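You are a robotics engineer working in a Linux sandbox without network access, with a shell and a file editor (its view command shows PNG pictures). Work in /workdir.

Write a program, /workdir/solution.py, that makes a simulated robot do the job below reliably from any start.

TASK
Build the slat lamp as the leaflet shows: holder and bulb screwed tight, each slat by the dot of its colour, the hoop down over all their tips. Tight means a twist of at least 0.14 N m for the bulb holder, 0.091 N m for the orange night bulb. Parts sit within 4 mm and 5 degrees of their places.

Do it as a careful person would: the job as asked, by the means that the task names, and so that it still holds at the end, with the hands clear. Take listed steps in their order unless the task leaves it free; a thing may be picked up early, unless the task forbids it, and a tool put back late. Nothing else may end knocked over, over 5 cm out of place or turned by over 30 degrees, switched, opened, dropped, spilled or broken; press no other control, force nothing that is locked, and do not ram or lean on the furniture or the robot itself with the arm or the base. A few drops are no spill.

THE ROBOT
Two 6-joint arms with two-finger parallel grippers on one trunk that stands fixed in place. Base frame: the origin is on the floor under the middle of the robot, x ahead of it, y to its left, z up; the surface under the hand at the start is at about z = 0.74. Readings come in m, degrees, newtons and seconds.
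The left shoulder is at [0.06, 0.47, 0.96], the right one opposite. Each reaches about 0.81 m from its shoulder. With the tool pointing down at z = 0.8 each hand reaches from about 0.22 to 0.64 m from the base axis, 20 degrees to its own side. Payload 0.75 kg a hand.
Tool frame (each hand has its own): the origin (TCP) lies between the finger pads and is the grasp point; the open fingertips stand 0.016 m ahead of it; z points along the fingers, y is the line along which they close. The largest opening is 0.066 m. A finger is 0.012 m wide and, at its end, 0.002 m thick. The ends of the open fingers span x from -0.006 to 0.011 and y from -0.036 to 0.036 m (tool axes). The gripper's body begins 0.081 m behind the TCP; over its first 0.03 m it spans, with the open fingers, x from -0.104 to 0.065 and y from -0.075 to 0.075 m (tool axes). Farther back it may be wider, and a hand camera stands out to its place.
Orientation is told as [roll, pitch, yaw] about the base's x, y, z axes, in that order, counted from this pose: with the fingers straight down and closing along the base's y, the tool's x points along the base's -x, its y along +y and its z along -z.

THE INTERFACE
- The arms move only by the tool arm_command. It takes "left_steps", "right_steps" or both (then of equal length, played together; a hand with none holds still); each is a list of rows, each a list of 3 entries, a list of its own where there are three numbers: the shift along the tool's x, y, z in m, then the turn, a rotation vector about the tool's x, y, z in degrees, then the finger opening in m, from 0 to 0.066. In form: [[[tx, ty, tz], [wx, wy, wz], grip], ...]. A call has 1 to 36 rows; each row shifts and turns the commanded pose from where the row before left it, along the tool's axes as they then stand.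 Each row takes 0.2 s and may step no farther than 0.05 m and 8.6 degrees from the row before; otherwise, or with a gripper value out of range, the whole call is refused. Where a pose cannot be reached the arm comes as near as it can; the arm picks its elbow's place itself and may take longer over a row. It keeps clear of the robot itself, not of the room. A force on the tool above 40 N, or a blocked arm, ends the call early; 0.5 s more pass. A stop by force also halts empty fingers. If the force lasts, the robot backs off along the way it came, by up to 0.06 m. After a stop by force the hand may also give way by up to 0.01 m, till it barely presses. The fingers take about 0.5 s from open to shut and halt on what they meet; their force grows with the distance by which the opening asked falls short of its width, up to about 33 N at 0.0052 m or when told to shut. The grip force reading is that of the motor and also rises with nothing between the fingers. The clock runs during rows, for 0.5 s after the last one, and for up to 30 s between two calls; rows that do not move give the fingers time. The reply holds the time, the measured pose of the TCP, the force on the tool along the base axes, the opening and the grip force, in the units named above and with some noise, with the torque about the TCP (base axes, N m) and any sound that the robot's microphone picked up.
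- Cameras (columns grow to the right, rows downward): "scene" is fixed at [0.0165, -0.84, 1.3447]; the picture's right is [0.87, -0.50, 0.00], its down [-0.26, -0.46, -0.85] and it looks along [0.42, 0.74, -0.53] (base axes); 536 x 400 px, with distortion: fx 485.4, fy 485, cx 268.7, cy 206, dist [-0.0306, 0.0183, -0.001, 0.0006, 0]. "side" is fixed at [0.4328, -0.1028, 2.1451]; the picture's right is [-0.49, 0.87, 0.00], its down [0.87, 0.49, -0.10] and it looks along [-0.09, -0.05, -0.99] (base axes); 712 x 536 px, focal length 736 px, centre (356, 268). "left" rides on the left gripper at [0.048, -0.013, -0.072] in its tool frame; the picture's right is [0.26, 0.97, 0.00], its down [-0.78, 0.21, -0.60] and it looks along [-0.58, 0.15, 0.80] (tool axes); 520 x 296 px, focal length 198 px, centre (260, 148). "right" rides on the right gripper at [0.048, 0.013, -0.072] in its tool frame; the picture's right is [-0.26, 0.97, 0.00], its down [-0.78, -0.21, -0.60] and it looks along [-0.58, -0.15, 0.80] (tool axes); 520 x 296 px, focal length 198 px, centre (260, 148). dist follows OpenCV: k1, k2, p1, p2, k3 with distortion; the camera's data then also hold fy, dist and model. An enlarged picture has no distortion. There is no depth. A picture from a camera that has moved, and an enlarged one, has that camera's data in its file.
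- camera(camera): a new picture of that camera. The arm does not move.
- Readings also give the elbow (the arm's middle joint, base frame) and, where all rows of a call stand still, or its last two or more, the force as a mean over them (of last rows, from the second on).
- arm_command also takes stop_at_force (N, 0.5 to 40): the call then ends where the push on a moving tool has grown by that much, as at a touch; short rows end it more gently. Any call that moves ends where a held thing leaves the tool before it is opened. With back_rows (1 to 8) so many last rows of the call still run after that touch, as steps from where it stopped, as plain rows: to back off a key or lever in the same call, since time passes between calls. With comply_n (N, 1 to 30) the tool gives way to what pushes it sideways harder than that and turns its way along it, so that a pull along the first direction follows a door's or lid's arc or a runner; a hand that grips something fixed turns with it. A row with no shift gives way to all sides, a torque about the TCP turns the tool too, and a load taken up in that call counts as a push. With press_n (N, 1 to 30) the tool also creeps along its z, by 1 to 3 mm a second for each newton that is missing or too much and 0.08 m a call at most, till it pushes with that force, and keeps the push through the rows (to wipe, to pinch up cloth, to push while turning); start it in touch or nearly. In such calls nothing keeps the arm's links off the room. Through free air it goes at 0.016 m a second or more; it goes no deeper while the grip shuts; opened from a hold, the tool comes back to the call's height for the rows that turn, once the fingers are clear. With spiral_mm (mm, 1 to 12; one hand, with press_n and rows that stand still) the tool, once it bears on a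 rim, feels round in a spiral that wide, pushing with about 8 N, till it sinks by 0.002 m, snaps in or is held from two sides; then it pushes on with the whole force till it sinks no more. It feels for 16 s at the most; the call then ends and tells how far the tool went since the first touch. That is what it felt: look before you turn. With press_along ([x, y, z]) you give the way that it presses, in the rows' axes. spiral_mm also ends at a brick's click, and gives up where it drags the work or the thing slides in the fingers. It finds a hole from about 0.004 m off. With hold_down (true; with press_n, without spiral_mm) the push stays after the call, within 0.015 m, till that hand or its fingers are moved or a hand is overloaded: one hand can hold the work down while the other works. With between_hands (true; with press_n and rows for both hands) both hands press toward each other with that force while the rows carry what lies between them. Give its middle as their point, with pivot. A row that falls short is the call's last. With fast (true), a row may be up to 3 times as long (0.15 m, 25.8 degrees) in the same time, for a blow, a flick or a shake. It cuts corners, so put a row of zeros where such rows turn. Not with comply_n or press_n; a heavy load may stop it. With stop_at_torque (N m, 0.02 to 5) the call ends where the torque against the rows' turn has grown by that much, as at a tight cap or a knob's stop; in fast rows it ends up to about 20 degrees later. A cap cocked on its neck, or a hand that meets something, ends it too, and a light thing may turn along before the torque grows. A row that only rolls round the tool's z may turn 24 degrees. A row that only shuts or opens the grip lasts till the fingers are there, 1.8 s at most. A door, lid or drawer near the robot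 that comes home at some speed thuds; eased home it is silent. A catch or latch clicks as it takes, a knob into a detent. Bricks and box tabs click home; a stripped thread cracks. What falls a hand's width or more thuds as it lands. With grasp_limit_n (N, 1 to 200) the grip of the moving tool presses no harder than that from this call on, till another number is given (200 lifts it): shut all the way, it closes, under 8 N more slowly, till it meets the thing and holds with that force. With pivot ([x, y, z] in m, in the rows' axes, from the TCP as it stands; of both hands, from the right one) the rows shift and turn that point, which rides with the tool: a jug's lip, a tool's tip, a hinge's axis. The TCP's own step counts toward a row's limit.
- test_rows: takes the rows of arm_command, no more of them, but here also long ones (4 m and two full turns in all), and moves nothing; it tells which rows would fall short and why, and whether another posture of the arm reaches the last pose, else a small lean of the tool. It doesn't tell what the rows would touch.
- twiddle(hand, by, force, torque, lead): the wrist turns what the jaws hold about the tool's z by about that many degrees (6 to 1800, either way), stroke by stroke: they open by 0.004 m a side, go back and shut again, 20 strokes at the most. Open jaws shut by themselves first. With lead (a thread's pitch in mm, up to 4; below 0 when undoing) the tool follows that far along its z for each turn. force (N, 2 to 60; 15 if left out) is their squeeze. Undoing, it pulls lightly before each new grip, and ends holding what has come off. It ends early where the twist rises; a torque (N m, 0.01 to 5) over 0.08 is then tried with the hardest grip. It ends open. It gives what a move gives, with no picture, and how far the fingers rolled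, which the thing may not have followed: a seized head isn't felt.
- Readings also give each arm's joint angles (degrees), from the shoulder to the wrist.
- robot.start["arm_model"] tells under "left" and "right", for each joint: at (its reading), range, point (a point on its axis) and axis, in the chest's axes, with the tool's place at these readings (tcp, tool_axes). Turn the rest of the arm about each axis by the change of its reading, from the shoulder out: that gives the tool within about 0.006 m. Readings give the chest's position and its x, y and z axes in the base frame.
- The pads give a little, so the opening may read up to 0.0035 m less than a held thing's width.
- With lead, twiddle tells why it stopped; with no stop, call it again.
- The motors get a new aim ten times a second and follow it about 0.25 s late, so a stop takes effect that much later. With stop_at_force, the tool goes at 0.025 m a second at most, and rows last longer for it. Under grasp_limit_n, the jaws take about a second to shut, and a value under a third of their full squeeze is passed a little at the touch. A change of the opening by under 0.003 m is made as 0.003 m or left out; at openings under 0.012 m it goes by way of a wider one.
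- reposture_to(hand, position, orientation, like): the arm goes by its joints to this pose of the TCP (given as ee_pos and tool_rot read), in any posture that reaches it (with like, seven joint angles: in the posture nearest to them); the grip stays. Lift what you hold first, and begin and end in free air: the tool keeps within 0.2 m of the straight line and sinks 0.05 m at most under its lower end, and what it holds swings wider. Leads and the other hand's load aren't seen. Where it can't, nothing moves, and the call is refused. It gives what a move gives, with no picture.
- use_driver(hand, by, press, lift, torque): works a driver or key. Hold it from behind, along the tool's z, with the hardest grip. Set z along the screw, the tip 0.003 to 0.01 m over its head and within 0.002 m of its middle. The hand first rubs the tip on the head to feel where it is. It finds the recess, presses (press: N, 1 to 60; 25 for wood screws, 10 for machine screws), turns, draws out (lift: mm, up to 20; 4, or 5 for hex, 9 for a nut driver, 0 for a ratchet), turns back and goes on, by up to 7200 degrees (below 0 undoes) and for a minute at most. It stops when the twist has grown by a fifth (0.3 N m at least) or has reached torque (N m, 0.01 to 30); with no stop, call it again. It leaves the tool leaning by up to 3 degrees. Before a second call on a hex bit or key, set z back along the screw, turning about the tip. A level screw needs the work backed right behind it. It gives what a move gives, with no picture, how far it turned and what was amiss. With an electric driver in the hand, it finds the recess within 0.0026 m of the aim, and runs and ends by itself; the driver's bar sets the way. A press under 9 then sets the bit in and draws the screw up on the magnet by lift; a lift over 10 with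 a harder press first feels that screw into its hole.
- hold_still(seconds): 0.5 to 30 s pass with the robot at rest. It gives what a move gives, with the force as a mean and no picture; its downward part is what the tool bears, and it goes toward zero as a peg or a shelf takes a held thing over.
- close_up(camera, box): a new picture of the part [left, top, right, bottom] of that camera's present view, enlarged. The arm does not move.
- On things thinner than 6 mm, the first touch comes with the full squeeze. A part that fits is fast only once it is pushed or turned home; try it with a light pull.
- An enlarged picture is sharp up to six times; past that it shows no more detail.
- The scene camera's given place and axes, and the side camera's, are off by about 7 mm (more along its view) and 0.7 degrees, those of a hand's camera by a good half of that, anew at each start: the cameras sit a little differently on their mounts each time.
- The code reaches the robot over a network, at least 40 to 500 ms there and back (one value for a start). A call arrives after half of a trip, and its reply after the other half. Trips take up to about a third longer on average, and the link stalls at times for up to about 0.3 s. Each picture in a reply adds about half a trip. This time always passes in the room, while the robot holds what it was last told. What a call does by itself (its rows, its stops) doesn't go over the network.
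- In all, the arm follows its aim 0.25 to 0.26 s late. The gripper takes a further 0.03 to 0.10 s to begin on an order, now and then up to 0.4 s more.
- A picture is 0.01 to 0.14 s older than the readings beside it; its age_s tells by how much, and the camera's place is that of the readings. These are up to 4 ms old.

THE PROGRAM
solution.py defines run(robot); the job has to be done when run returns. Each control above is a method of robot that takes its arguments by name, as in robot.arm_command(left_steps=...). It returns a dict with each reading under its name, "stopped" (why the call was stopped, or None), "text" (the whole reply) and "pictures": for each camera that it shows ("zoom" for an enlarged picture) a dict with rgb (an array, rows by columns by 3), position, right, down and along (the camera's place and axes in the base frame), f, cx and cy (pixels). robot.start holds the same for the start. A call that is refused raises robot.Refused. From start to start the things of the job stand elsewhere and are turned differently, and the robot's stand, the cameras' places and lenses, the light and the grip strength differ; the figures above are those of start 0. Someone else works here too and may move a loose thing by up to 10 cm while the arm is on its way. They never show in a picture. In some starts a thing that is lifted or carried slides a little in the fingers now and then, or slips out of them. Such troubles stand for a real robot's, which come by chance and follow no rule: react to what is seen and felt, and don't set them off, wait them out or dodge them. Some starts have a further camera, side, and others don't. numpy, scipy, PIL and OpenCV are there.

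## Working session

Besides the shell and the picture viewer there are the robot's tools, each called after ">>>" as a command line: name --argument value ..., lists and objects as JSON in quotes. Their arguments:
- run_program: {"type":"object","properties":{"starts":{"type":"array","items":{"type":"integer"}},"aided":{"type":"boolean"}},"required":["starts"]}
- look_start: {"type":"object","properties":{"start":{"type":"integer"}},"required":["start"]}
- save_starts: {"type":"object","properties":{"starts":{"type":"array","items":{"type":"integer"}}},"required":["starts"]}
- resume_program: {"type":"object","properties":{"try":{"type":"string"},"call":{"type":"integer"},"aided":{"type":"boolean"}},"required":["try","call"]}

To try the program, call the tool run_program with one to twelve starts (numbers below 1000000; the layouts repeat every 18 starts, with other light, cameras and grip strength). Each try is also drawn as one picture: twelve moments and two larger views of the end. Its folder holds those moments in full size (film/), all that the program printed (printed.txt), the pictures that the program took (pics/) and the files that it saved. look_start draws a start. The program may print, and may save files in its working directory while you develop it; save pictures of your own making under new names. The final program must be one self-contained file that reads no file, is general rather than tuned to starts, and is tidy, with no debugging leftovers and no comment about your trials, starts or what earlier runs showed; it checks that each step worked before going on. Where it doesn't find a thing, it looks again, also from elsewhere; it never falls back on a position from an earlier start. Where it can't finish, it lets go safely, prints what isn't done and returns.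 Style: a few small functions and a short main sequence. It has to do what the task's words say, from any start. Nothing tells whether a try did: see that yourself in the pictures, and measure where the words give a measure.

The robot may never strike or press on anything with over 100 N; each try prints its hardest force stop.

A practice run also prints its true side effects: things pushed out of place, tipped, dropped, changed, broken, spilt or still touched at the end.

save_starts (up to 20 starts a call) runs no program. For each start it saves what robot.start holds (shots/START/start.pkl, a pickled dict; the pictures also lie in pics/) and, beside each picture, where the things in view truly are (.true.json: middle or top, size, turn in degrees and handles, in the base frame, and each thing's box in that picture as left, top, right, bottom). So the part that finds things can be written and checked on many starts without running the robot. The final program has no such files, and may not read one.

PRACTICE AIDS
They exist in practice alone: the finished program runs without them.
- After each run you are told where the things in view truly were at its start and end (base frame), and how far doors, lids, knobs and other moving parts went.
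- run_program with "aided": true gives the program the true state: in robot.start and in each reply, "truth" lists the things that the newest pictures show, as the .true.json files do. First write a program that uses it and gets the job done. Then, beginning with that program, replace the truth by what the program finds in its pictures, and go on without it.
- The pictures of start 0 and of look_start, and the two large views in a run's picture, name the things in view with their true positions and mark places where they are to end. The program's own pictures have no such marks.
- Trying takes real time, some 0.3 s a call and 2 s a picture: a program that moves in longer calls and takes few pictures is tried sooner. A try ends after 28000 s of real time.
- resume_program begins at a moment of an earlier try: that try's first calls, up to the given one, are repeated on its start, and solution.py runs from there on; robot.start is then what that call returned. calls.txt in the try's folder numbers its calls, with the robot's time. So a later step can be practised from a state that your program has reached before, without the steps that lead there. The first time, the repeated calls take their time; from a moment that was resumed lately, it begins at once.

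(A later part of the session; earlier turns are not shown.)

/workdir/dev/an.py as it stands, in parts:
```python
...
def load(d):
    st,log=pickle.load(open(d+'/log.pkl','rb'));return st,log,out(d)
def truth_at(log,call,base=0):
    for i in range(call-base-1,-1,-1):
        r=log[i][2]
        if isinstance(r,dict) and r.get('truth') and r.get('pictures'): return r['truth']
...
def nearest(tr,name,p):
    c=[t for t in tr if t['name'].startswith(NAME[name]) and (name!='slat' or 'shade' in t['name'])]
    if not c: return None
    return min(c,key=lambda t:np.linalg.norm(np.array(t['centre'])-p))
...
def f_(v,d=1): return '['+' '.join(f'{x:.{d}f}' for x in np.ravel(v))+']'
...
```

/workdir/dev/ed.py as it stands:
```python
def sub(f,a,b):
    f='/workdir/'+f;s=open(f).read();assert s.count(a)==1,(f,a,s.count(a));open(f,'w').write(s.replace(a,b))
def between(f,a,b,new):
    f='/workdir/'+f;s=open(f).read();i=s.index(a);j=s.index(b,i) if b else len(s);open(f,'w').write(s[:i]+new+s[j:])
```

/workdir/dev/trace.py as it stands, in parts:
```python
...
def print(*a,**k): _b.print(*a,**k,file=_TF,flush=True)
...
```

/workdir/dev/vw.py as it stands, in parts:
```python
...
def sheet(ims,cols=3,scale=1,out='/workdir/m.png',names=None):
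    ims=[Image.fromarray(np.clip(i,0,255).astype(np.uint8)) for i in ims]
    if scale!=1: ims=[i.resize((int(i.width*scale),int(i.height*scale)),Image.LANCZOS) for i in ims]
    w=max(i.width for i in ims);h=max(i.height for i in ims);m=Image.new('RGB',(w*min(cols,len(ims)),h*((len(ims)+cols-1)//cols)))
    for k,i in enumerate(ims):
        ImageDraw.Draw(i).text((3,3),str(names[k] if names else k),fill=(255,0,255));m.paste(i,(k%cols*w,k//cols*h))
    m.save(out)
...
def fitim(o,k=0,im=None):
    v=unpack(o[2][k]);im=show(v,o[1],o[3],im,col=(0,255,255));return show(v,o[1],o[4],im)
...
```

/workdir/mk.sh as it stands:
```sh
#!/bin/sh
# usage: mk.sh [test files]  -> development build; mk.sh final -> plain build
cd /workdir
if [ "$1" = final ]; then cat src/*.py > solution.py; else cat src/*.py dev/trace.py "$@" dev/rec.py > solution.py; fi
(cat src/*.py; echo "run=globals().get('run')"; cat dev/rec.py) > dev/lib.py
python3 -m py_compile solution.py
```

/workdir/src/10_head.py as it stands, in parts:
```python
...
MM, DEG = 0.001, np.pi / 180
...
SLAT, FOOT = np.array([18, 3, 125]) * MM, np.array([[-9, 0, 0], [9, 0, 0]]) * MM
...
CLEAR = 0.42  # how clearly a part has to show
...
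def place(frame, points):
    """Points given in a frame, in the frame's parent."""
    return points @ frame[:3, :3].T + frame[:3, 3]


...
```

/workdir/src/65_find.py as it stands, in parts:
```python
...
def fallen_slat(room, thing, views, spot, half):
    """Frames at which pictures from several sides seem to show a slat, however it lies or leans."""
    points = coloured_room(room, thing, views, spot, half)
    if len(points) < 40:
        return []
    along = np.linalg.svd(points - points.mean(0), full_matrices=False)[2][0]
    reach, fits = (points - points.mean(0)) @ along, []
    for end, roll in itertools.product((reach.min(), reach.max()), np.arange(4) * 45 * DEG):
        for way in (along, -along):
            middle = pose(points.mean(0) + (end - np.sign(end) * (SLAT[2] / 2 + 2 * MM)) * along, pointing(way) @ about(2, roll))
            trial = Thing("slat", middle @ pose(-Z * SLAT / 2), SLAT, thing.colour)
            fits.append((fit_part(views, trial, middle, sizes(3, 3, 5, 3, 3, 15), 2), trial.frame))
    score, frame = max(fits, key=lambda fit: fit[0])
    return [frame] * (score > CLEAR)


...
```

```bash
cd /workdir/dev && python3 - <<'E'
from ed import *
sub('src/65_find.py','return [frame] * (score > CLEAR)','return [frame] if score > CLEAR else []')
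E
cd .. && ./mk.sh dev/t_dr.py && for s in 250 251 256 257 258 259; do echo == $s; grep -v "^    desc\|checkpoint\|locate [hb]" runs/040_start$s/trace.txt | cut -c1-260; done; cd dev; rm -f ../m.png; python3 - <<'E'
from an import *
ims=[];names=[]
for s in (250,251,256,257,258,259):
    d=f'/workdir/runs/040_start{s}';st,log,O=load(d)
    c=[o for o in O if o[0]=='fit' and len(o[2])==4 and o[8]==O[-1][8]]
    c.sort(key=lambda o:-o[5]);o=c[0];m=place(o[4],Z*SLAT/2);t=nearest(truth_at(log,len(log)),'slat',m)
    print(s,len(c),[round(x[5],2) for x in c[:8]],f_(m/MM,0),t['centre'],t.get('tilt'),f_(o[4][:3,2],2))
    ims+=[fitim(o,k) for k in range(4)];names+=[s]*4
sheet(ims,4,0.75,names=names)
E
```

```text
== 250


@115 take slat green [102 155 33] r cost 9 lean 15 w3 ->[48 0 -16] #22 c0.88 [-0.1 -2.5 0.0 -1.2 0.3 0.8]
    own #23 c0.88 [-0.4 0.1 0.5 0.1 0.1 0.3]
    low 0.7 [-1.2 -0.5 28.9][0.6 -0.3 23.5][-0.2 0.6 20.2][0.0 0.5 16.5][0.1 -0.7 11.4][0.1 -0.0 6.1][0.0 0.0 1.1][1.3 0.8 0.7] rot [-0.2 -0.1 0.1] [-0.4 -0.2 0.1] #24 c0.88 [-0.1 -0.2 0.6 -0.6 0.1 0.3]
@140 take slat blue [56 155 33] r cost 10 lean 5 w3 ->[42 24 -16] #25 c0.88 [-0.4 -2.4 0.0 -1.2 0.1 0.9]
 exam@154 #26 c0.00 [-0.0 0.0 0.0 0.0 -0.0 0.0]
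@160 locate slat
CRASH TypeError("can't multiply sequence by non-int of type 'numpy.bool'")['locate:1486', 'locate:1182', 'fallen_slat:1462', 'fallen_slat:1144']
== 251


@124 take slat green [104 155 33] r cost 13 lean 30 w3 ->[48 0 -16] #20 c0.90 [-0.3 -2.0 0.0 -0.9 0.0 1.1]
 exam@139 #21 c0.21 [0.0 0.0 0.0 0.0 -0.0 -0.0]
@146 locate slat
CRASH TypeError("can't multiply sequence by non-int of type 'numpy.bool'")['locate:1486', 'locate:1182', 'fallen_slat:1462', 'fallen_slat:1144']
== 256


@115 take slat green [-83 154 32] r cost 9 lean 15 w3 ->[48 0 -16] #20 c0.86 [0.7 0.9 -0.0 0.0 0.1 0.6]
    own #21 c0.85 [0.8 -0.1 0.5 -0.1 -0.1 0.6]
    low 2.4 [0.2 0.0 28.9][0.9 0.6 25.4][0.6 0.5 24.9][-0.3 -0.2 22.3][-1.0 -1.2 17.9][-0.5 -0.3 17.3][0.5 0.3 13.4][0.1 0.4 7.6][-0.1 0.0 2.7][1.6 2.8 2.4] rot [-0.0 0.2 -0.3] [0.4 0.6 -0.9] #22 c0.87 [0.2 0.0 0.2 -0.0 -0.1 0.4]
@142 take slat blue [54 155 33] l cost 16 lean 35 w3 ->[42 24 -16] #23 c0.89 [0.8 -1.8 0.0 -0.8 0.0 -1.0]
 exam@155 #24 c0.00 [0.0 -0.0 0.0 0.0 -0.0 0.0]
@160 locate slat
CRASH TypeError("can't multiply sequence by non-int of type 'numpy.bool'")['locate:1486', 'locate:1182', 'fallen_slat:1462', 'fallen_slat:1144']
== 257


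@111 take slat green [103 155 33] r cost 24 lean 42 w18 ->[48 -0 -16] #21 c0.90 [-0.7 0.6 -0.0 0.2 0.4 -0.3]
 exam@124 #22 c0.10 [0.0 -0.0 0.0 -0.0 -0.0 -0.0]
@129 locate slat   [stopped at call 142 arm_command stopped in row 27 (right hand): the held thing left the tool; the commanded pose is now the measured one ]

LOST the right arm stopped in row 27 (right hand): the held thing left the tool; the commanded pose is now the measured one

@142 take slat blue [57 156 33] r cost 17 lean -35 w3 ->[42 24 -16] #23 c0.79 [-0.3 -1.5 0.2 -0.7 -0.2 -0.4]
    watch dots8/0.2 dots9/0.1 #24 c0.86 [-0.8 -0.4 -0.5 0.2 0.5 0.3]
    low 15.1 [4.0 1.1 32.8][-0.6 -0.8 20.8][-0.6 -0.6 17.3][-0.7 -0.3 15.7][0.7 1.4 15.6][2.7 3.2 15.1] rot [0.2 -0.1 -0.4] [-0.6 -0.8 -0.4]Trying again: the slat did not go all the way down.
 dots2/0.0 lamp [-0.1 0.2 0.1 0.0 0.0 0.0]
    watch dots10/0.1 dots9/0.1 #25 c0.87 [0.1 2.5 -3.4 0.5 0.7 0.2]
    low -1.1 [-0.2 -0.1 26.5][2.0 1.1 26.0][0.1 0.6 24.3][-0.7 -0.8 21.3][0.6 -0.2 20.3][-0.1 0.1 15.5][-0.3 0.1 10.6][-0.3 0.7 5.8][-0.0 0.7 1.7][-0.2 0.3 -1.1] rot [-0.5 0.1 0.1] [-1.3 0.3 0.2] #26 c0.86 [0.0 0.3 -0.0 -0.5 -0.1 0.5]
@202 take slat yellow [11 154 32] r cost 12 lean 20 w3 ->[42 -24 -16] #27 c0.91 [0.2 1.0 0.0 0.4 -0.2 0.2]
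 exam@216 #28 c0.03 [0.0 -0.0 0.0 0.0 -0.0 -0.0]
@221 locate slat
CRASH TypeError("can't multiply sequence by non-int of type 'numpy.bool'")['locate:1486', 'locate:1182', 'fallen_slat:1462', 'fallen_slat:1144']
== 258


@141 take slat green [14 -155 33] r cost 8 lean 5 w3 ->[48 -0 -16] #20 c0.86 [-0.2 1.3 0.0 1.6 -0.3 0.6]
    own #21 c0.88 [-0.2 0.0 0.5 -0.0 0.3 0.6]
    low 0.6 [1.0 1.3 28.9][0.1 -0.4 23.3][0.1 -0.3 21.1][0.4 -0.3 18.4][0.2 -0.1 14.2][0.3 -0.4 8.0][-0.1 -0.2 3.9][0.1 0.0 0.6] rot [0.1 -0.2 0.2] [0.2 -0.4 0.0] #22 c0.87 [0.1 -0.2 0.6 0.2 0.0 0.3]
@166 take slat blue [54 156 33] r cost 10 lean 5 w3 ->[42 24 -16] #23 c0.88 [-0.5 -2.1 0.0 -1.3 0.1 0.8]
 exam@180 #24 c0.00 [0.0 0.0 -0.0 0.0 -0.0 0.0]
@186 locate slat
CRASH TypeError("can't multiply sequence by non-int of type 'numpy.bool'")['locate:1486', 'locate:1182', 'fallen_slat:1462', 'fallen_slat:1144']
== 259


@118 take slat green [-83 154 33] r cost 12 lean 20 w3 ->[48 0 -16] #26 c0.82 [-0.4 -1.2 0.0 -0.8 0.1 1.5]
 exam@135 #27 c0.01 [0.0 -0.0 0.0 -0.0 -0.0 0.0]
@142 locate slat fallen#28 0 5s
CRASH TypeError("can't multiply sequence by non-int of type 'numpy.bool'")['locate:1486', 'locate:1182', 'fallen_slat:1462', 'fallen_slat:1144']
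250 16 [np.float64(0.83), np.float64(0.83), np.float64(0.81), np.float64(0.81), np.float64(0.79), np.float64(0.79), np.float64(0.78), np.float64(0.77)] [430 -176 788] [0.435, -0.177, 0.788] 80 [-0.83 -0.53 0.17]
251 14 [np.float64(0.82), np.float64(0.81), np.float64(0.8), np.float64(0.78), np.float64(0.76), np.float64(0.74), np.float64(0.5), np.float64(0.5)] [452 -135 786] [0.449, -0.127, 0.786] 81 [-0.98 -0.07 0.16]Traceback (most recent call last):
  File "<stdin>", line 6, in <module>
IndexError: list index out of range
```

View /workdir/m.png

```text
The path /workdir/m.png does not exist. Please provide a valid path.
```

```bash
cd /workdir && wc -l src/*.py && cat mk.sh && cat src/10_head.py src/20_arm.py
```

```text
  185 src/10_head.py
  177 src/20_arm.py
  129 src/25_room.py
   77 src/30_lamp.py
  178 src/40_sight.py
  114 src/50_moves.py
  149 src/60_look.py
  190 src/65_find.py
  128 src/70_handle.py
   81 src/80_build.py
 1408 total
#!/bin/sh
# usage: mk.sh [test files]  -> development build; mk.sh final -> plain build
cd /workdir
if [ "$1" = final ]; then cat src/*.py > solution.py; else cat src/*.py dev/trace.py "$@" dev/rec.py > solution.py; fi
(cat src/*.py; echo "run=globals().get('run')"; cat dev/rec.py) > dev/lib.py
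python3 -m py_compile solution.py
"""Builds the slat lamp: holder, bulb, twelve slats and the hoop, in the leaflet's order.

The arms' readings are some degrees off, so each arm first calibrates itself on the dots of the
lamp's base. After that every part is measured in the hand cameras before it is taken, while it is
held and once it is placed. Lengths are in metres, angles in radians, places in the base frame.
"""
import itertools
from collections import namedtuple
from functools import cached_property

import cv2
import numpy as np
from scipy.ndimage import gaussian_filter, label
from scipy.optimize import least_squares, linear_sum_assignment
from scipy.sparse.csgraph import dijkstra
from scipy.spatial.transform import Rotation
from scipy.special import softmax

MM, DEG = 0.001, np.pi / 180
X, Y, Z = np.eye(3)

# The kit.
TABLE_Z, MAT_Z, RACK_Z, DISC_Z = 0.740, 0.751, 0.766, 0.781
DOT_RING, DOT_RADIUS, SLOT_RING = 57 * MM, 4.3 * MM, 48 * MM
SLOT_ANGLES, SLOT_DEPTH = np.arange(12) * 30 * DEG, 16 * MM
SLOT_ORDER = (0, 1, 11, 2, 3, 4, 8, 9, 10, 5, 6, 7)  # as in the leaflet: far, left, right, near
SLAT, FOOT = np.array([18, 3, 125]) * MM, np.array([[-9, 0, 0], [9, 0, 0]]) * MM
SLAT_COLOURS = ("red", "yellow", "green", "blue")
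HUES = {"red": (1, 0.5), "yellow": (0.3, 2.2), "green": (-0.55, 0.85), "blue": (-0.35, -0.2),  # as hue() gives them
        "cream": (0.07, 0.22), "orange": (0.36, 0.9), "brown": (0.35, 0.33)}

# The arms.
UPPER_ARM, FOREARM, HAND, REACH = 0.30594, 0.3, 0.1997, 0.602
JOINT_LOW = np.array([-170, -178, 0, -170, 12, -171]) * DEG
JOINT_HIGH = np.array([170, -12, 143, 170, 122, 171]) * DEG
FRICTION = np.array([0.13, 0.42, 0.2, 0.07, 0.14, 0.07]) * DEG  # how far each joint trails its command
WIDE, LIFT = 66 * MM, 28 * MM
CLEAR = 0.42  # how clearly a part has to show


class Trouble(Exception):
    """A step that did not work."""


class NoWay(Trouble):
    """A place that an arm cannot get to."""


# ---------------------------------------------------------------- geometry

def unit(v):
    return v / np.linalg.norm(v, axis=-1, keepdims=True)


def turn(rotvec):
    return Rotation.from_rotvec(rotvec).as_matrix()


def rotvec(matrix):
    return Rotation.from_matrix(matrix).as_rotvec()


def about(axis, angle):
    """Rotation matrices about the x, y or z axis (0, 1, 2), for one angle or an array of them."""
    i, j = (axis + 1) % 3, (axis + 2) % 3
    m = np.zeros(np.shape(angle) + (3, 3))
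    m[..., axis, axis] = 1
    m[..., i, i] = m[..., j, j] = np.cos(angle)
    m[..., j, i] = np.sin(angle)
    m[..., i, j] = -m[..., j, i]
    return m


def heading(angle):
    return np.stack([np.cos(angle), np.sin(angle), np.zeros_like(angle)], -1)


def pose(position=(0, 0, 0), axes=np.eye(3)):
    position = np.asarray(position, float)
    m = np.zeros(np.broadcast_shapes(position.shape[:-1], axes.shape[:-2]) + (4, 4))
    m[..., :3, :3], m[..., :3, 3], m[..., 3, 3] = axes, position, 1
    return m


def place(frame, points):
    """Points given in a frame, in the frame's parent."""
    return points @ frame[:3, :3].T + frame[:3, 3]


def shifted(frame, shift):
    return pose(shift) @ frame


def nudged(frame, change):
    """The frame after a shift and a turn (six numbers) along and about its own axes."""
    return frame @ pose(change[:3], turn(change[3:6]))


def sizes(*six):
    """Three shifts in mm and three turns in degrees."""
    return np.array(six) * np.repeat([MM, DEG], 3)


def pointing(direction):
    """Axes with z along a direction that is not plumb, and x as far up as it can be."""
    z = unit(direction)
    y = unit(np.cross(z, Z))
    return np.stack([np.cross(y, z), y, z], -1)


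def downward(yaw, lean=0.0, roll=0.0):
    """Axes of a tool that points down, turned by yaw, then tipped about its own y and x."""
    return about(2, yaw) @ np.diag([-1.0, 1, -1]) @ about(1, lean) @ about(0, roll)


inverse = np.linalg.inv
WRIST_TO_TOOL = np.array([[0, 0, 1.0], [0, 1, 0], [-1, 0, 0]])


def links(shoulder, q):
    """Elbow, wrist and tool frame at the joint angles q, given the frame in which the shoulder is fixed."""
    upper = shoulder[:3, :3] @ about(2, q[..., 0]) @ about(1, q[..., 1])
    fore = upper @ about(1, q[..., 2])
    axes = fore @ about(0, q[..., 3]) @ about(1, q[..., 4]) @ about(0, q[..., 5]) @ WRIST_TO_TOOL
    elbow = shoulder[:3, 3] + UPPER_ARM * upper[..., 0]
    wrist = elbow + FOREARM * fore[..., 0]
    return elbow, wrist, pose(wrist + HAND * axes[..., 2], axes)


def joint_angles(shoulder, tool):
    """Joint angles, elbow up, for a tool frame; the arm is straight where it is out of reach."""
    tool = inverse(shoulder) @ tool
    w = tool[..., :3, 3] - HAND * tool[..., :3, 2]
    span = np.linalg.norm(w, axis=-1)
    bend = np.arccos(np.clip((span ** 2 - UPPER_ARM ** 2 - FOREARM ** 2) / (2 * UPPER_ARM * FOREARM), -1, 1))
    waist = np.arctan2(w[..., 1], w[..., 0])
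    lift = -np.arcsin(w[..., 2] / span) - np.arctan2(FOREARM * np.sin(bend), UPPER_ARM + FOREARM * np.cos(bend))
    m = np.swapaxes(about(2, waist) @ about(1, lift + bend), -1, -2) @ tool[..., :3, :3] @ WRIST_TO_TOOL.T
    return np.stack([waist, lift, bend, np.arctan2(m[..., 1, 0], -m[..., 2, 0]),
                     np.arccos(np.clip(m[..., 0, 0], -1, 1)), np.arctan2(m[..., 0, 1], m[..., 0, 2])], -1)


def camera_frame(picture):
    axes = np.array([picture["right"], picture["down"], picture["along"]]).T
    return pose(picture["position"], turn(rotvec(axes)))


class View:
    """A picture together with the true frame of its camera."""

    def __init__(self, picture, frame, joints=None):
        self.rgb = np.asarray(picture["rgb"])
        self.smooth = cv2.GaussianBlur(self.rgb, (0, 0), 0.8)
        self.hiding, self.floor = np.zeros((0, 4)), 0  # balls that may hide things in it, and a level that does
        self.focal, self.centre = picture["f"], np.array([picture["cx"], picture["cy"]])
        self.frame, self.joints = frame, joints

    def pixels(self, points, frame=None):
        frame = self.frame if frame is None else frame
        local = (points - frame[:3, 3]) @ frame[:3, :3]
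        return local[..., :2] / np.maximum(local[..., 2:], 1e-3) * self.focal + self.centre

    def shows(self, pixels, margin=1):
        return np.all((pixels > margin) & (pixels < np.array(self.rgb.shape[1::-1]) - margin), -1)

    def sees(self, points, margin=1):
        return self.shows(self.pixels(points), margin) & (points[:, 2] > self.floor) & in_sight(self.frame[:3, 3], points, self.hiding)

    def colours(self, pixels, image=None):
        """Colours at a two-dimensional array of pixels."""
        image = self.rgb if image is None else image
        u = np.clip(pixels - 0.5, -9, 9999).astype(np.float32)
        return cv2.remap(image, u, None, cv2.INTER_LINEAR, borderMode=cv2.BORDER_REPLICATE).astype(np.float32)

    def from_above(self, middle, half, step):
        """The level square round a point as seen from straight above: columns along x, rows along y."""
        return self.colours(self.pixels(level_grid(middle, half, step)))


def level_grid(middle, half, step):
    count = int(round(half / step))
    line = np.arange(-count, count + 1) * step
    return middle + line[None, :, None] * X + line[:, None, None] * Y


# ---------------------------------------------------------------- the arms

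class Arm:
    """One arm with its hand camera. Its poses are true ones: the readings corrected by calibration."""

    # How large the errors may be: joint offsets, shift and turn of the shoulder, shift and turn of the camera.
    ERROR_SIZE = np.r_[np.array([1, 0.6, 0.5, 2.5, 2.5, 4]) * DEG, sizes(8, 8, 8, 0.6, 0.6, 0.6), sizes(4, 4, 4, 0.4, 0.4, 0.4)]

    def __init__(self, robot, side):
        self.robot, self.side, self.reply = robot, side, robot.start
        self.read_shoulder = pose(np.add(robot.start["chest position"], robot.start["arm_model"][side]["point"][1]))
        self.command = self.read_pose()
        self.read_mount = inverse(self.command) @ camera_frame(robot.start["pictures"][side])
        self.size = np.array(robot.start["pictures"][side]["rgb"].shape[1::-1])
        self.lens = View(robot.start["pictures"][side], None)
        self.errors, self.sightings = np.zeros(18), []
        self.goal, self.slack, self.sag = self.joints(), np.zeros(6), np.zeros(6)
        self.opening, self.load, self.hold, self.parked = WIDE, None, None, False

    def read(self, name):
        return np.array(self.reply[f"{self.side}_{name}"], float)

    def read_pose(self):
        axes = Rotation.from_euler("xyz", self.read("tool_rot"), degrees=True).as_matrix()
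        return pose(self.read("ee_pos"), axes @ downward(0.0))

    def joints(self):
        return joint_angles(self.read_shoulder, self.read_pose())

    @property
    def shoulder(self):
        return nudged(self.read_shoulder, self.errors[6:12])

    @property
    def mount(self):
        return nudged(self.read_mount, self.errors[12:])

    def tool(self, q=None):
        return links(self.shoulder, (self.joints() if q is None else q) + self.errors[:6])[2]

    def solve(self, tool):
        return joint_angles(self.shoulder, tool) - self.errors[:6]

    def reaches(self, tool, reach=REACH):
        q = self.solve(tool)
        span = np.linalg.norm(tool[..., :3, 3] - HAND * tool[..., :3, 2] - self.shoulder[:3, 3], axis=-1)
        return (span < reach) & np.all((q > JOINT_LOW) & (q < JOINT_HIGH), -1)

    def balls(self):
        """Balls that fill the hand and what it holds, in the tool's frame."""
        if self.load is None:
            return hand_balls(self.opening)
        return np.r_[hand_balls(self.read("width")), place_balls(self.hold, self.load.balls)]

    def body(self):
        """Boxes round upper arm, forearm, hand and fingers."""
        elbow, wrist, tool = links(self.shoulder, self.joints() + self.errors[:6])
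        return [beam(self.shoulder[:3, 3], elbow, 0.09), beam(elbow, wrist, 0.08),
                Thing("hand", tool @ pose([-0.022, 0, -0.24]), (0.19, 0.165, 0.176)),
                Thing("fingers", tool @ pose([0, 0, -0.064]), (0.06, self.opening + 0.054, 0.08))]

    def send(self, commands, **options):
        """Plays commanded tool frames, one a row."""
        for first in range(0, len(commands), 36):
            rows = []
            for command in commands[first:first + 36]:
                step = inverse(self.command) @ command
                rows.append([step[:3, 3].tolist(), (rotvec(step[:3, :3]) / DEG).tolist(), float(self.opening)])
                self.command = command
            self.reply = self.robot.arm_command(**{f"{self.side}_steps": rows}, **options)
            if self.load is not None:
                self.load.frame = self.tool() @ self.hold
            if self.reply["stopped"] or "out of reach" in self.reply["text"]:
                self.command, self.goal = self.read_pose(), self.joints()
                raise Trouble(f"the {self.side} arm {self.reply['stopped'] or 'fell short'}")

    def friction(self, q):
        """How far each joint trails; shoulder and elbow trail more the more they have to bear."""
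        return FRICTION + np.array([0, 1.55 * np.linalg.norm(links(np.eye(4), q)[1][:2]), 0.19 * np.sin(q[2]), 0, 0, 0]) * DEG

    def follow(self, path, rest=1):
        """Runs through joint angles, one set a row, leading each joint by what friction and sag hold back."""
        commands, self.parked = [], False
        for q in list(path) + [path[-1]] * rest:
            change = q - self.goal
            self.slack = np.where(abs(change) > 0.01 * DEG, np.sign(change) * self.friction(q), self.slack)
            commands.append(links(self.read_shoulder, q + self.slack - self.sag)[2])
            self.goal = q
        self.send(commands)

    def settle(self):
        """Learns the sag from where the joints have come to rest in free air."""
        self.sag, self.goal = self.sag + self.joints() - self.goal, self.joints()

    def swing(self, end):
        """Moves to a set of joint angles, easing in and out."""
        tools = self.tool(np.linspace(self.goal, end, 9))
        steps = inverse(tools[:-1]) @ tools[1:]
        rows = 8 * max(np.linalg.norm(steps[:, :3, 3], axis=1).max() / 0.022,
                       np.linalg.norm(rotvec(steps[:, :3, :3]), axis=1).max() / (4.8 * DEG))
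        ease = (1 - np.cos(np.linspace(0, np.pi, int(rows) + 4)[1:])) / 2
        self.follow(self.goal + ease[:, None] * (end - self.goal))
        self.settle()

    def slide(self, target, step=5 * MM):
        """Moves the tool in a straight line."""
        start = self.tool(self.goal)
        shift, spin = target[:3, 3] - start[:3, 3], rotvec(target[:3, :3] @ start[:3, :3].T)
        rows = int(max(np.linalg.norm(shift) / step, np.linalg.norm(spin) / (3 * DEG))) + 1
        part = np.linspace(0, 1, rows + 1)[1:, None]
        self.follow(self.solve(pose(start[:3, 3] + part * shift, turn(part * spin) @ start[:3, :3])))

    def rise(self, height=LIFT):
        tools = shifted(self.tool(), np.linspace(0, height, 8)[:, None] * Z)
        self.slide(tools[np.flatnonzero(self.reaches(tools)).max(initial=0)])
        self.settle()

    def steer(self, target, hold=np.eye(4), free=True):
        """A fine step of the tool, or of a frame that it holds, toward a target. Tells how far off it is then.

        The arm follows small turns only in jumps, so the step is a pure shift: the best of many that are tried
        on a model of the joints' friction.
        """
        if free:
            self.settle()
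        random, play = np.random.default_rng(0), self.friction(self.goal)
        shift = (target - self.tool(self.goal) @ hold)[:3, 3]
        for spread in (4 * MM, 1.5 * MM, 0.4 * MM):
            shifts = shift + random.normal(0, spread, (1500, 3))
            changes = joint_angles(self.read_shoulder, shifted(self.command, shifts)) - joint_angles(self.read_shoulder, self.command)
            taken_up = np.clip(self.slack + 0.9 * changes, -play, play) - self.slack
            misses = (self.tool(self.goal + changes - taken_up) @ hold - target)[:, :3, 3]
            best = np.linalg.norm(np.c_[misses / MM * [3, 3, 1], taken_up / (0.3 * DEG)], axis=1).argmin()
            shift = shifts[best]
        self.goal, self.slack = self.goal + changes[best] - taken_up[best], self.slack + taken_up[best]
        self.send(shifted(self.command, np.outer((0.5, 1, 1), shift)), comply_n=30)
        return (self.tool() @ hold - target)[:3, 3]

    def grip(self, opening, **options):
        self.opening = opening
        self.send([self.command] * 3, **options)
        return self.read("width")

    def look(self, points=None):
        """A new picture, enlarged round the given points if there are any."""
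        if points is None:
            reply = self.robot.camera(camera=self.side)
        else:
            pixels = np.clip(self.lens.pixels(points, self.tool() @ self.mount), 0, self.size)
            low, high = pixels.min(0), pixels.max(0)
            size = self.size * np.clip(((high - low) / self.size).max(), 1 / 6, 1)
            corner = np.clip((low + high - size) / 2, 0, self.size - size)
            reply = self.robot.close_up(camera=self.side, box=np.r_[corner, corner + size].round().astype(int).tolist())
        picture, = reply["pictures"].values()
        q = joint_angles(self.read_shoulder, camera_frame(picture) @ inverse(self.read_mount))
        return View(picture, self.tool(q) @ self.mount, q)

    def calibrate(self, lamp, loose):
        """Fits the arm's errors to all that it has seen of the lamp's dots; if loose, the lamp's frame too."""
        def misfit(scaled):
            self.errors = scaled[:18] * self.ERROR_SIZE
            dots = dots_of(nudged(lamp, scaled[18:] * freedom))
            cameras = self.tool(np.array([view.joints for view, _, _ in self.sightings])) @ self.mount
            off = [(view.pixels(dots[numbers], camera) - pixels).ravel() / view.focal * 1000
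                   for camera, (view, numbers, pixels) in zip(cameras, self.sightings)]
            return np.concatenate(off + [scaled])

        freedom = sizes(100, 100, 0, 0, 0, 10) * loose
        best = np.r_[self.errors / self.ERROR_SIZE, np.zeros(6)]
        for loss in ("linear", "soft_l1"):
            best = least_squares(misfit, best, loss=loss).x
        misfit(best)
        for view, _, _ in self.sightings:
            view.frame = self.tool(view.joints) @ self.mount
        return nudged(lamp, best[18:] * freedom)
```

```bash
cd /workdir && cat src/25_room.py src/30_lamp.py
```

```text
# ---------------------------------------------------------------- keeping clear of things

class Thing:
    """Something that takes up room: a box of this size that stands on the origin of its frame."""

    def __init__(self, name, frame, size, colour=None):
        self.name, self.frame, self.size, self.colour = name, frame, np.array(size, float), colour
        self.on_lamp = False

    def distances(self, points):
        outside = abs((points - self.middle) @ self.frame[:3, :3]) - self.size / 2
        return np.linalg.norm(np.maximum(outside, 0), axis=-1) + np.minimum(outside.max(-1), 0)

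    @property
    def middle(self):
        return place(self.frame, Z * self.size / 2)

    @property
    def corners(self):
        return place(self.frame, np.array(list(itertools.product((-0.5, 0.5), (-0.5, 0.5), (0, 1)))) * self.size)

    @cached_property
    def balls(self):
        """Balls that fill it, as rows of x, y, z and radius in its own frame."""
        radius = max(self.size.min() / 2, 3 * MM)
        room = np.maximum(self.size / 2 - radius, 0)
        centres = itertools.product(*(np.linspace(-r, r, int(np.ceil(r / radius)) + 1) for r in room))
        return np.array([(x, y, z + self.size[2] / 2, radius) for x, y, z in centres])


CLUTTER = Thing("whatever else lies about", pose([0.6, 0, TABLE_Z - 0.2]), (2, 3, 0.28))


def place_balls(frame, balls):
    return np.c_[place(frame, balls[:, :3]), balls[:, 3]]


def beam(start, end, width):
    return Thing("arm", pose(start, pointing(end - start)), (width, width, np.linalg.norm(end - start)))


def hand_balls(opening):
    """Balls that fill a gripper, as rows of x, y, z and radius in the tool's frame."""
    balls = [(0, y, -88, 24) for y in range(-60, 61, 20)] + [(x, 0, -118, 29) for x in (-88, -62, -36)]
    balls += [(53, y, -84, 17) for y in (-24, -8, 8, 24)] + [(36, 0, -108, 24), (0, 0, -125, 36)]
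    balls += [(0, 0, z, 45) for z in (-165, -200)]
    for z, side in itertools.product((15, 11, 6, 0, -7, -15, -25, -37, -50, -64), (-1, 1)):
        half_width, outer, radius = (np.interp(z, (-55, -15, 16), along) for along in ((28, 16, 6), (27, 14, 2), (10, 6, 1)))
        balls += [(2 + x * (half_width - radius), side * (opening / MM / 2 + outer - radius), z, radius) for x in (-1, 0, 1)]
    return np.array(balls) * MM


def gaps(arm, q, things, balls):
    """How far the arm, with these balls at its tool, is from the nearest thing at each set of joint angles."""
    elbow, wrist, tool = links(arm.shoulder, q + arm.errors[:6])
    forearm = wrist[:, None] + np.linspace(0.15, 1, 6)[:, None] * (elbow - wrist)[:, None]
    centres = np.concatenate([balls[:, :3] @ np.swapaxes(tool[:, :3, :3], 1, 2) + tool[:, None, :3, 3], forearm], 1)
    radii = np.broadcast_to(np.r_[balls[:, 3], [0.04] * 6], centres.shape[:2])
    result = np.full(radii.shape, 0.05)
    for thing in things:
        extent = abs(thing.frame[:3, :3]) @ thing.size / 2
        near = (abs(centres - thing.middle) - extent).max(-1) < radii + 0.05
        result[near] = np.minimum(result[near], thing.distances(centres[near]) - radii[near])
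    return result.min(1, initial=0.05)


def waypoints(arm, start, end, count):
    """Joint angles at random round the way between two sets of them, most of them higher up."""
    random = np.random.default_rng(count)
    ends = arm.tool(np.array([start, end]))[random.integers(2, size=count)]
    shifts = random.normal(0, 0.03, (count, 3)) + random.uniform(0, 0.16, (count, 1)) * Z
    lifted = shifted(ends, shifts)
    between = start + random.uniform(-0.2, 1.2, (count, 1)).clip(0, 1) * (end - start)
    between += random.normal(0, np.array([5, 6, 14, 8, 12, 10]) * DEG, (count, 6))
    between[:, 1] -= random.uniform(0, 25 * DEG, count)
    between = between.clip(JOINT_LOW + DEG, JOINT_HIGH - DEG)
    return np.r_[arm.solve(lifted[arm.reaches(lifted)]), between[arm.reaches(arm.tool(between))]]


def find_route(arm, end, things, balls):
    """Corners of a way to the joint angles end that keeps clear of the things."""
    ends = np.array([arm.goal, end])
    end_gaps, end_heights = gaps(arm, ends, things, balls), gaps(arm, ends, [CLUTTER], balls)
    end_places = arm.tool(ends)[:, :3, 3]

    def clear(q, margin):
        away = np.linalg.norm(arm.tool(q)[:, None, :3, 3] - end_places, axis=2)
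        return ((gaps(arm, q, things, balls) > np.minimum(margin, (end_gaps - 1.5 * MM + 0.2 * away).min(1)))
                & (gaps(arm, q, [CLUTTER], balls) > np.minimum(0, (end_heights - 10 * MM + 0.3 * away).min(1))))

    for margin, count in ((22 * MM, 60), (16 * MM, 120), (11 * MM, 250)):
        nodes = waypoints(arm, *ends, count)
        nodes = np.r_[ends, nodes[clear(nodes, margin)]]
        lengths = np.linalg.norm((nodes[:, None] - nodes) * [0.55, 0.55, 0.4, 0.25, 0.3, 0.15], axis=2)
        costs, proven = lengths + 0.08, set()
        for _ in range(4 * count):
            total, before = dijkstra(costs, indices=0, return_predecessors=True)
            if np.isinf(total[1]):
                break
            chain = [1]
            while chain[0]:
                chain.insert(0, before[chain[0]])
            for a, b in set(zip(chain, chain[1:])) - proven:
                if not clear(np.linspace(nodes[a], nodes[b], int(lengths[a, b] / (8 * MM)) + 3), margin).all():
                    costs[a, b] = costs[b, a] = 0
                    break
                proven.add((a, b))
            else:
                return nodes[chain[1:]]
    raise NoWay(f"there is no free way for the {arm.side} arm")


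def fixtures(board):
    """What stands still round the lamp's base: table, mat, the robot's plate, racks, stand and leaflet."""
    def block(name, x, y, z, size, tip=0.0):
        return Thing(name, board @ pose([x, y, z - DISC_Z], about(1, tip)), size)

    return [Thing("table", pose([0.6, 0, TABLE_Z - 0.2]), (2, 3, 0.2)),
            Thing("robot's plate", pose([-0.1, 0, TABLE_Z]), (0.62, 1.3, 0.1)),
            *(Thing("shoulder", pose([0.06, y, TABLE_Z]), (0.14, 0.14, 0.26)) for y in (-0.47, 0.47)),
            block("mat", -0.015, 0, TABLE_Z, (0.32, 0.76, MAT_Z - TABLE_Z)),
            block("plate", 0, 0, MAT_Z, (0.15, 0.15, 0.02)),
            block("disc", 0, 0, MAT_Z, (0.125, 0.125, DISC_Z - MAT_Z)),
            block("rack", -0.012, 0.155, MAT_Z, (0.28, 0.032, RACK_Z - MAT_Z)),
            block("rack", -0.012, -0.155, MAT_Z, (0.28, 0.032, RACK_Z - MAT_Z)),
            block("stand", 0.0495, -0.3, MAT_Z, (0.028, 0.028, RACK_Z - MAT_Z)),
            block("leaflet", 0.208, 0, TABLE_Z - 0.023, (0.1, 0.45, 0.31), 27 * DEG)]


# ---------------------------------------------------------------- seeing the lamp's base

def dots_of(lamp):
    return place(lamp, DOT_RING * heading(SLOT_ANGLES))


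def find_slot_ring(view, middle, half):
    """Where the ring of dark slots shows near a point: its score and the pixels of the dots round it."""
    top = view.from_above(middle, half + 0.06, MM).max(2)
    dark = cv2.morphologyEx(top, cv2.MORPH_BLACKHAT, np.ones((9, 9), np.uint8))
    grid = level_grid(np.zeros(3), 0.06, MM)
    best = (-1, None)
    for scale, yaw in itertools.product(np.linspace(0.85, 1.15, 7), np.arange(-12, 13, 4) * DEG):
        outward = heading(SLOT_ANGLES + yaw)
        slots = (abs(grid @ outward.T - scale * SLOT_RING) < 2 * MM) & (abs(grid @ np.cross(Z, outward).T) < 9 * MM)
        pattern = cv2.GaussianBlur(slots.any(2).astype(np.float32), (0, 0), 1.5)
        _, score, _, at = cv2.minMaxLoc(cv2.matchTemplate(dark, pattern, cv2.TM_CCOEFF_NORMED))
        if score > best[0]:
            centre = middle + np.array([at[0] * MM - half, at[1] * MM - half, 0])
            best = (score, view.pixels(centre + scale * DOT_RING * outward))
    return best


def find_dot(view, point, search):
    """The pixel of the round dot near a point of the disc, or None."""
    step = 0.25 * MM
    patch = view.from_above(point, search + 6 * MM, step)
    radius = np.linalg.norm(level_grid(np.zeros(3), 6 * MM, step), axis=2)
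    window = (radius < DOT_RADIUS + 1.4 * MM).astype(np.float32)
    disc = np.clip((DOT_RADIUS - radius) / (0.6 * MM) + 0.5, 0, 1)
    disc = ((disc - np.average(disc, weights=window)) * window).astype(np.float32)
    explained, variation = 0, 60 * window.sum()
    for channel in cv2.split(patch):
        explained += cv2.matchTemplate(channel, disc, cv2.TM_CCORR) ** 2 / (disc ** 2).sum()
        variation += (cv2.matchTemplate(channel ** 2, window, cv2.TM_CCORR)
                      - cv2.matchTemplate(channel, window, cv2.TM_CCORR) ** 2 / window.sum())
    match = explained / variation
    _, score, _, (i, j) = cv2.minMaxLoc(match)
    if score < 0.6 or not 0 < min(i, j) <= max(i, j) < len(match) - 1:
        return None
    peak = [k + (a - c) / (2 * (a - 2 * b + c)) for k, (a, b, c) in ((i, match[j, i - 1:i + 2]), (j, match[j - 1:j + 2, i]))]
    found = point + np.r_[np.array(peak) - (len(match) - 1) / 2, 0] * step
    return view.pixels(found) if view.shows(view.pixels(found + DOT_RADIUS * heading(SLOT_ANGLES))).all() else None


def find_dots(view, lamp, search):
    """The dots that show: their numbers and their pixels."""
    found = {k: find_dot(view, dot, search) for k, dot in enumerate(dots_of(lamp))}
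    numbers = [k for k in found if found[k] is not None]
    return numbers, np.array([found[k] for k in numbers]).reshape(-1, 2)


def fit_lamp(view, lamp, numbers, pixels, free=sizes(50, 50, 30, 9, 9, 12)):
    """The lamp's frame that puts its dots at these pixels; free tells how far it may move each way."""
    def misfit(scaled):
        off = view.pixels(dots_of(nudged(lamp, scaled * free))[numbers]) - pixels
        return np.r_[off.ravel() / view.focal * 1000, scaled]

    rough = least_squares(misfit, np.zeros(6)).x
    return nudged(lamp, least_squares(misfit, rough, loss="soft_l1").x * free)


def sight_lamp(view, lamp, half):
    """Dots of the empty base in a picture whose camera may be far off: their numbers and pixels, or None."""
    score, pixels = find_slot_ring(view, lamp[:3, 3], half)
    if score < 0.3:
        return None
    numbers, camera = list(range(12)), view.frame
    for search in (6 * MM, 4 * MM, 2 * MM):
        view.frame = lamp @ inverse(fit_lamp(view, lamp, numbers, pixels)) @ view.frame
        numbers, pixels = find_dots(view, lamp, search)
        if len(numbers) < 6:
            break
    view.frame = camera
    return (numbers, pixels) if len(numbers) >= 6 else None
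```

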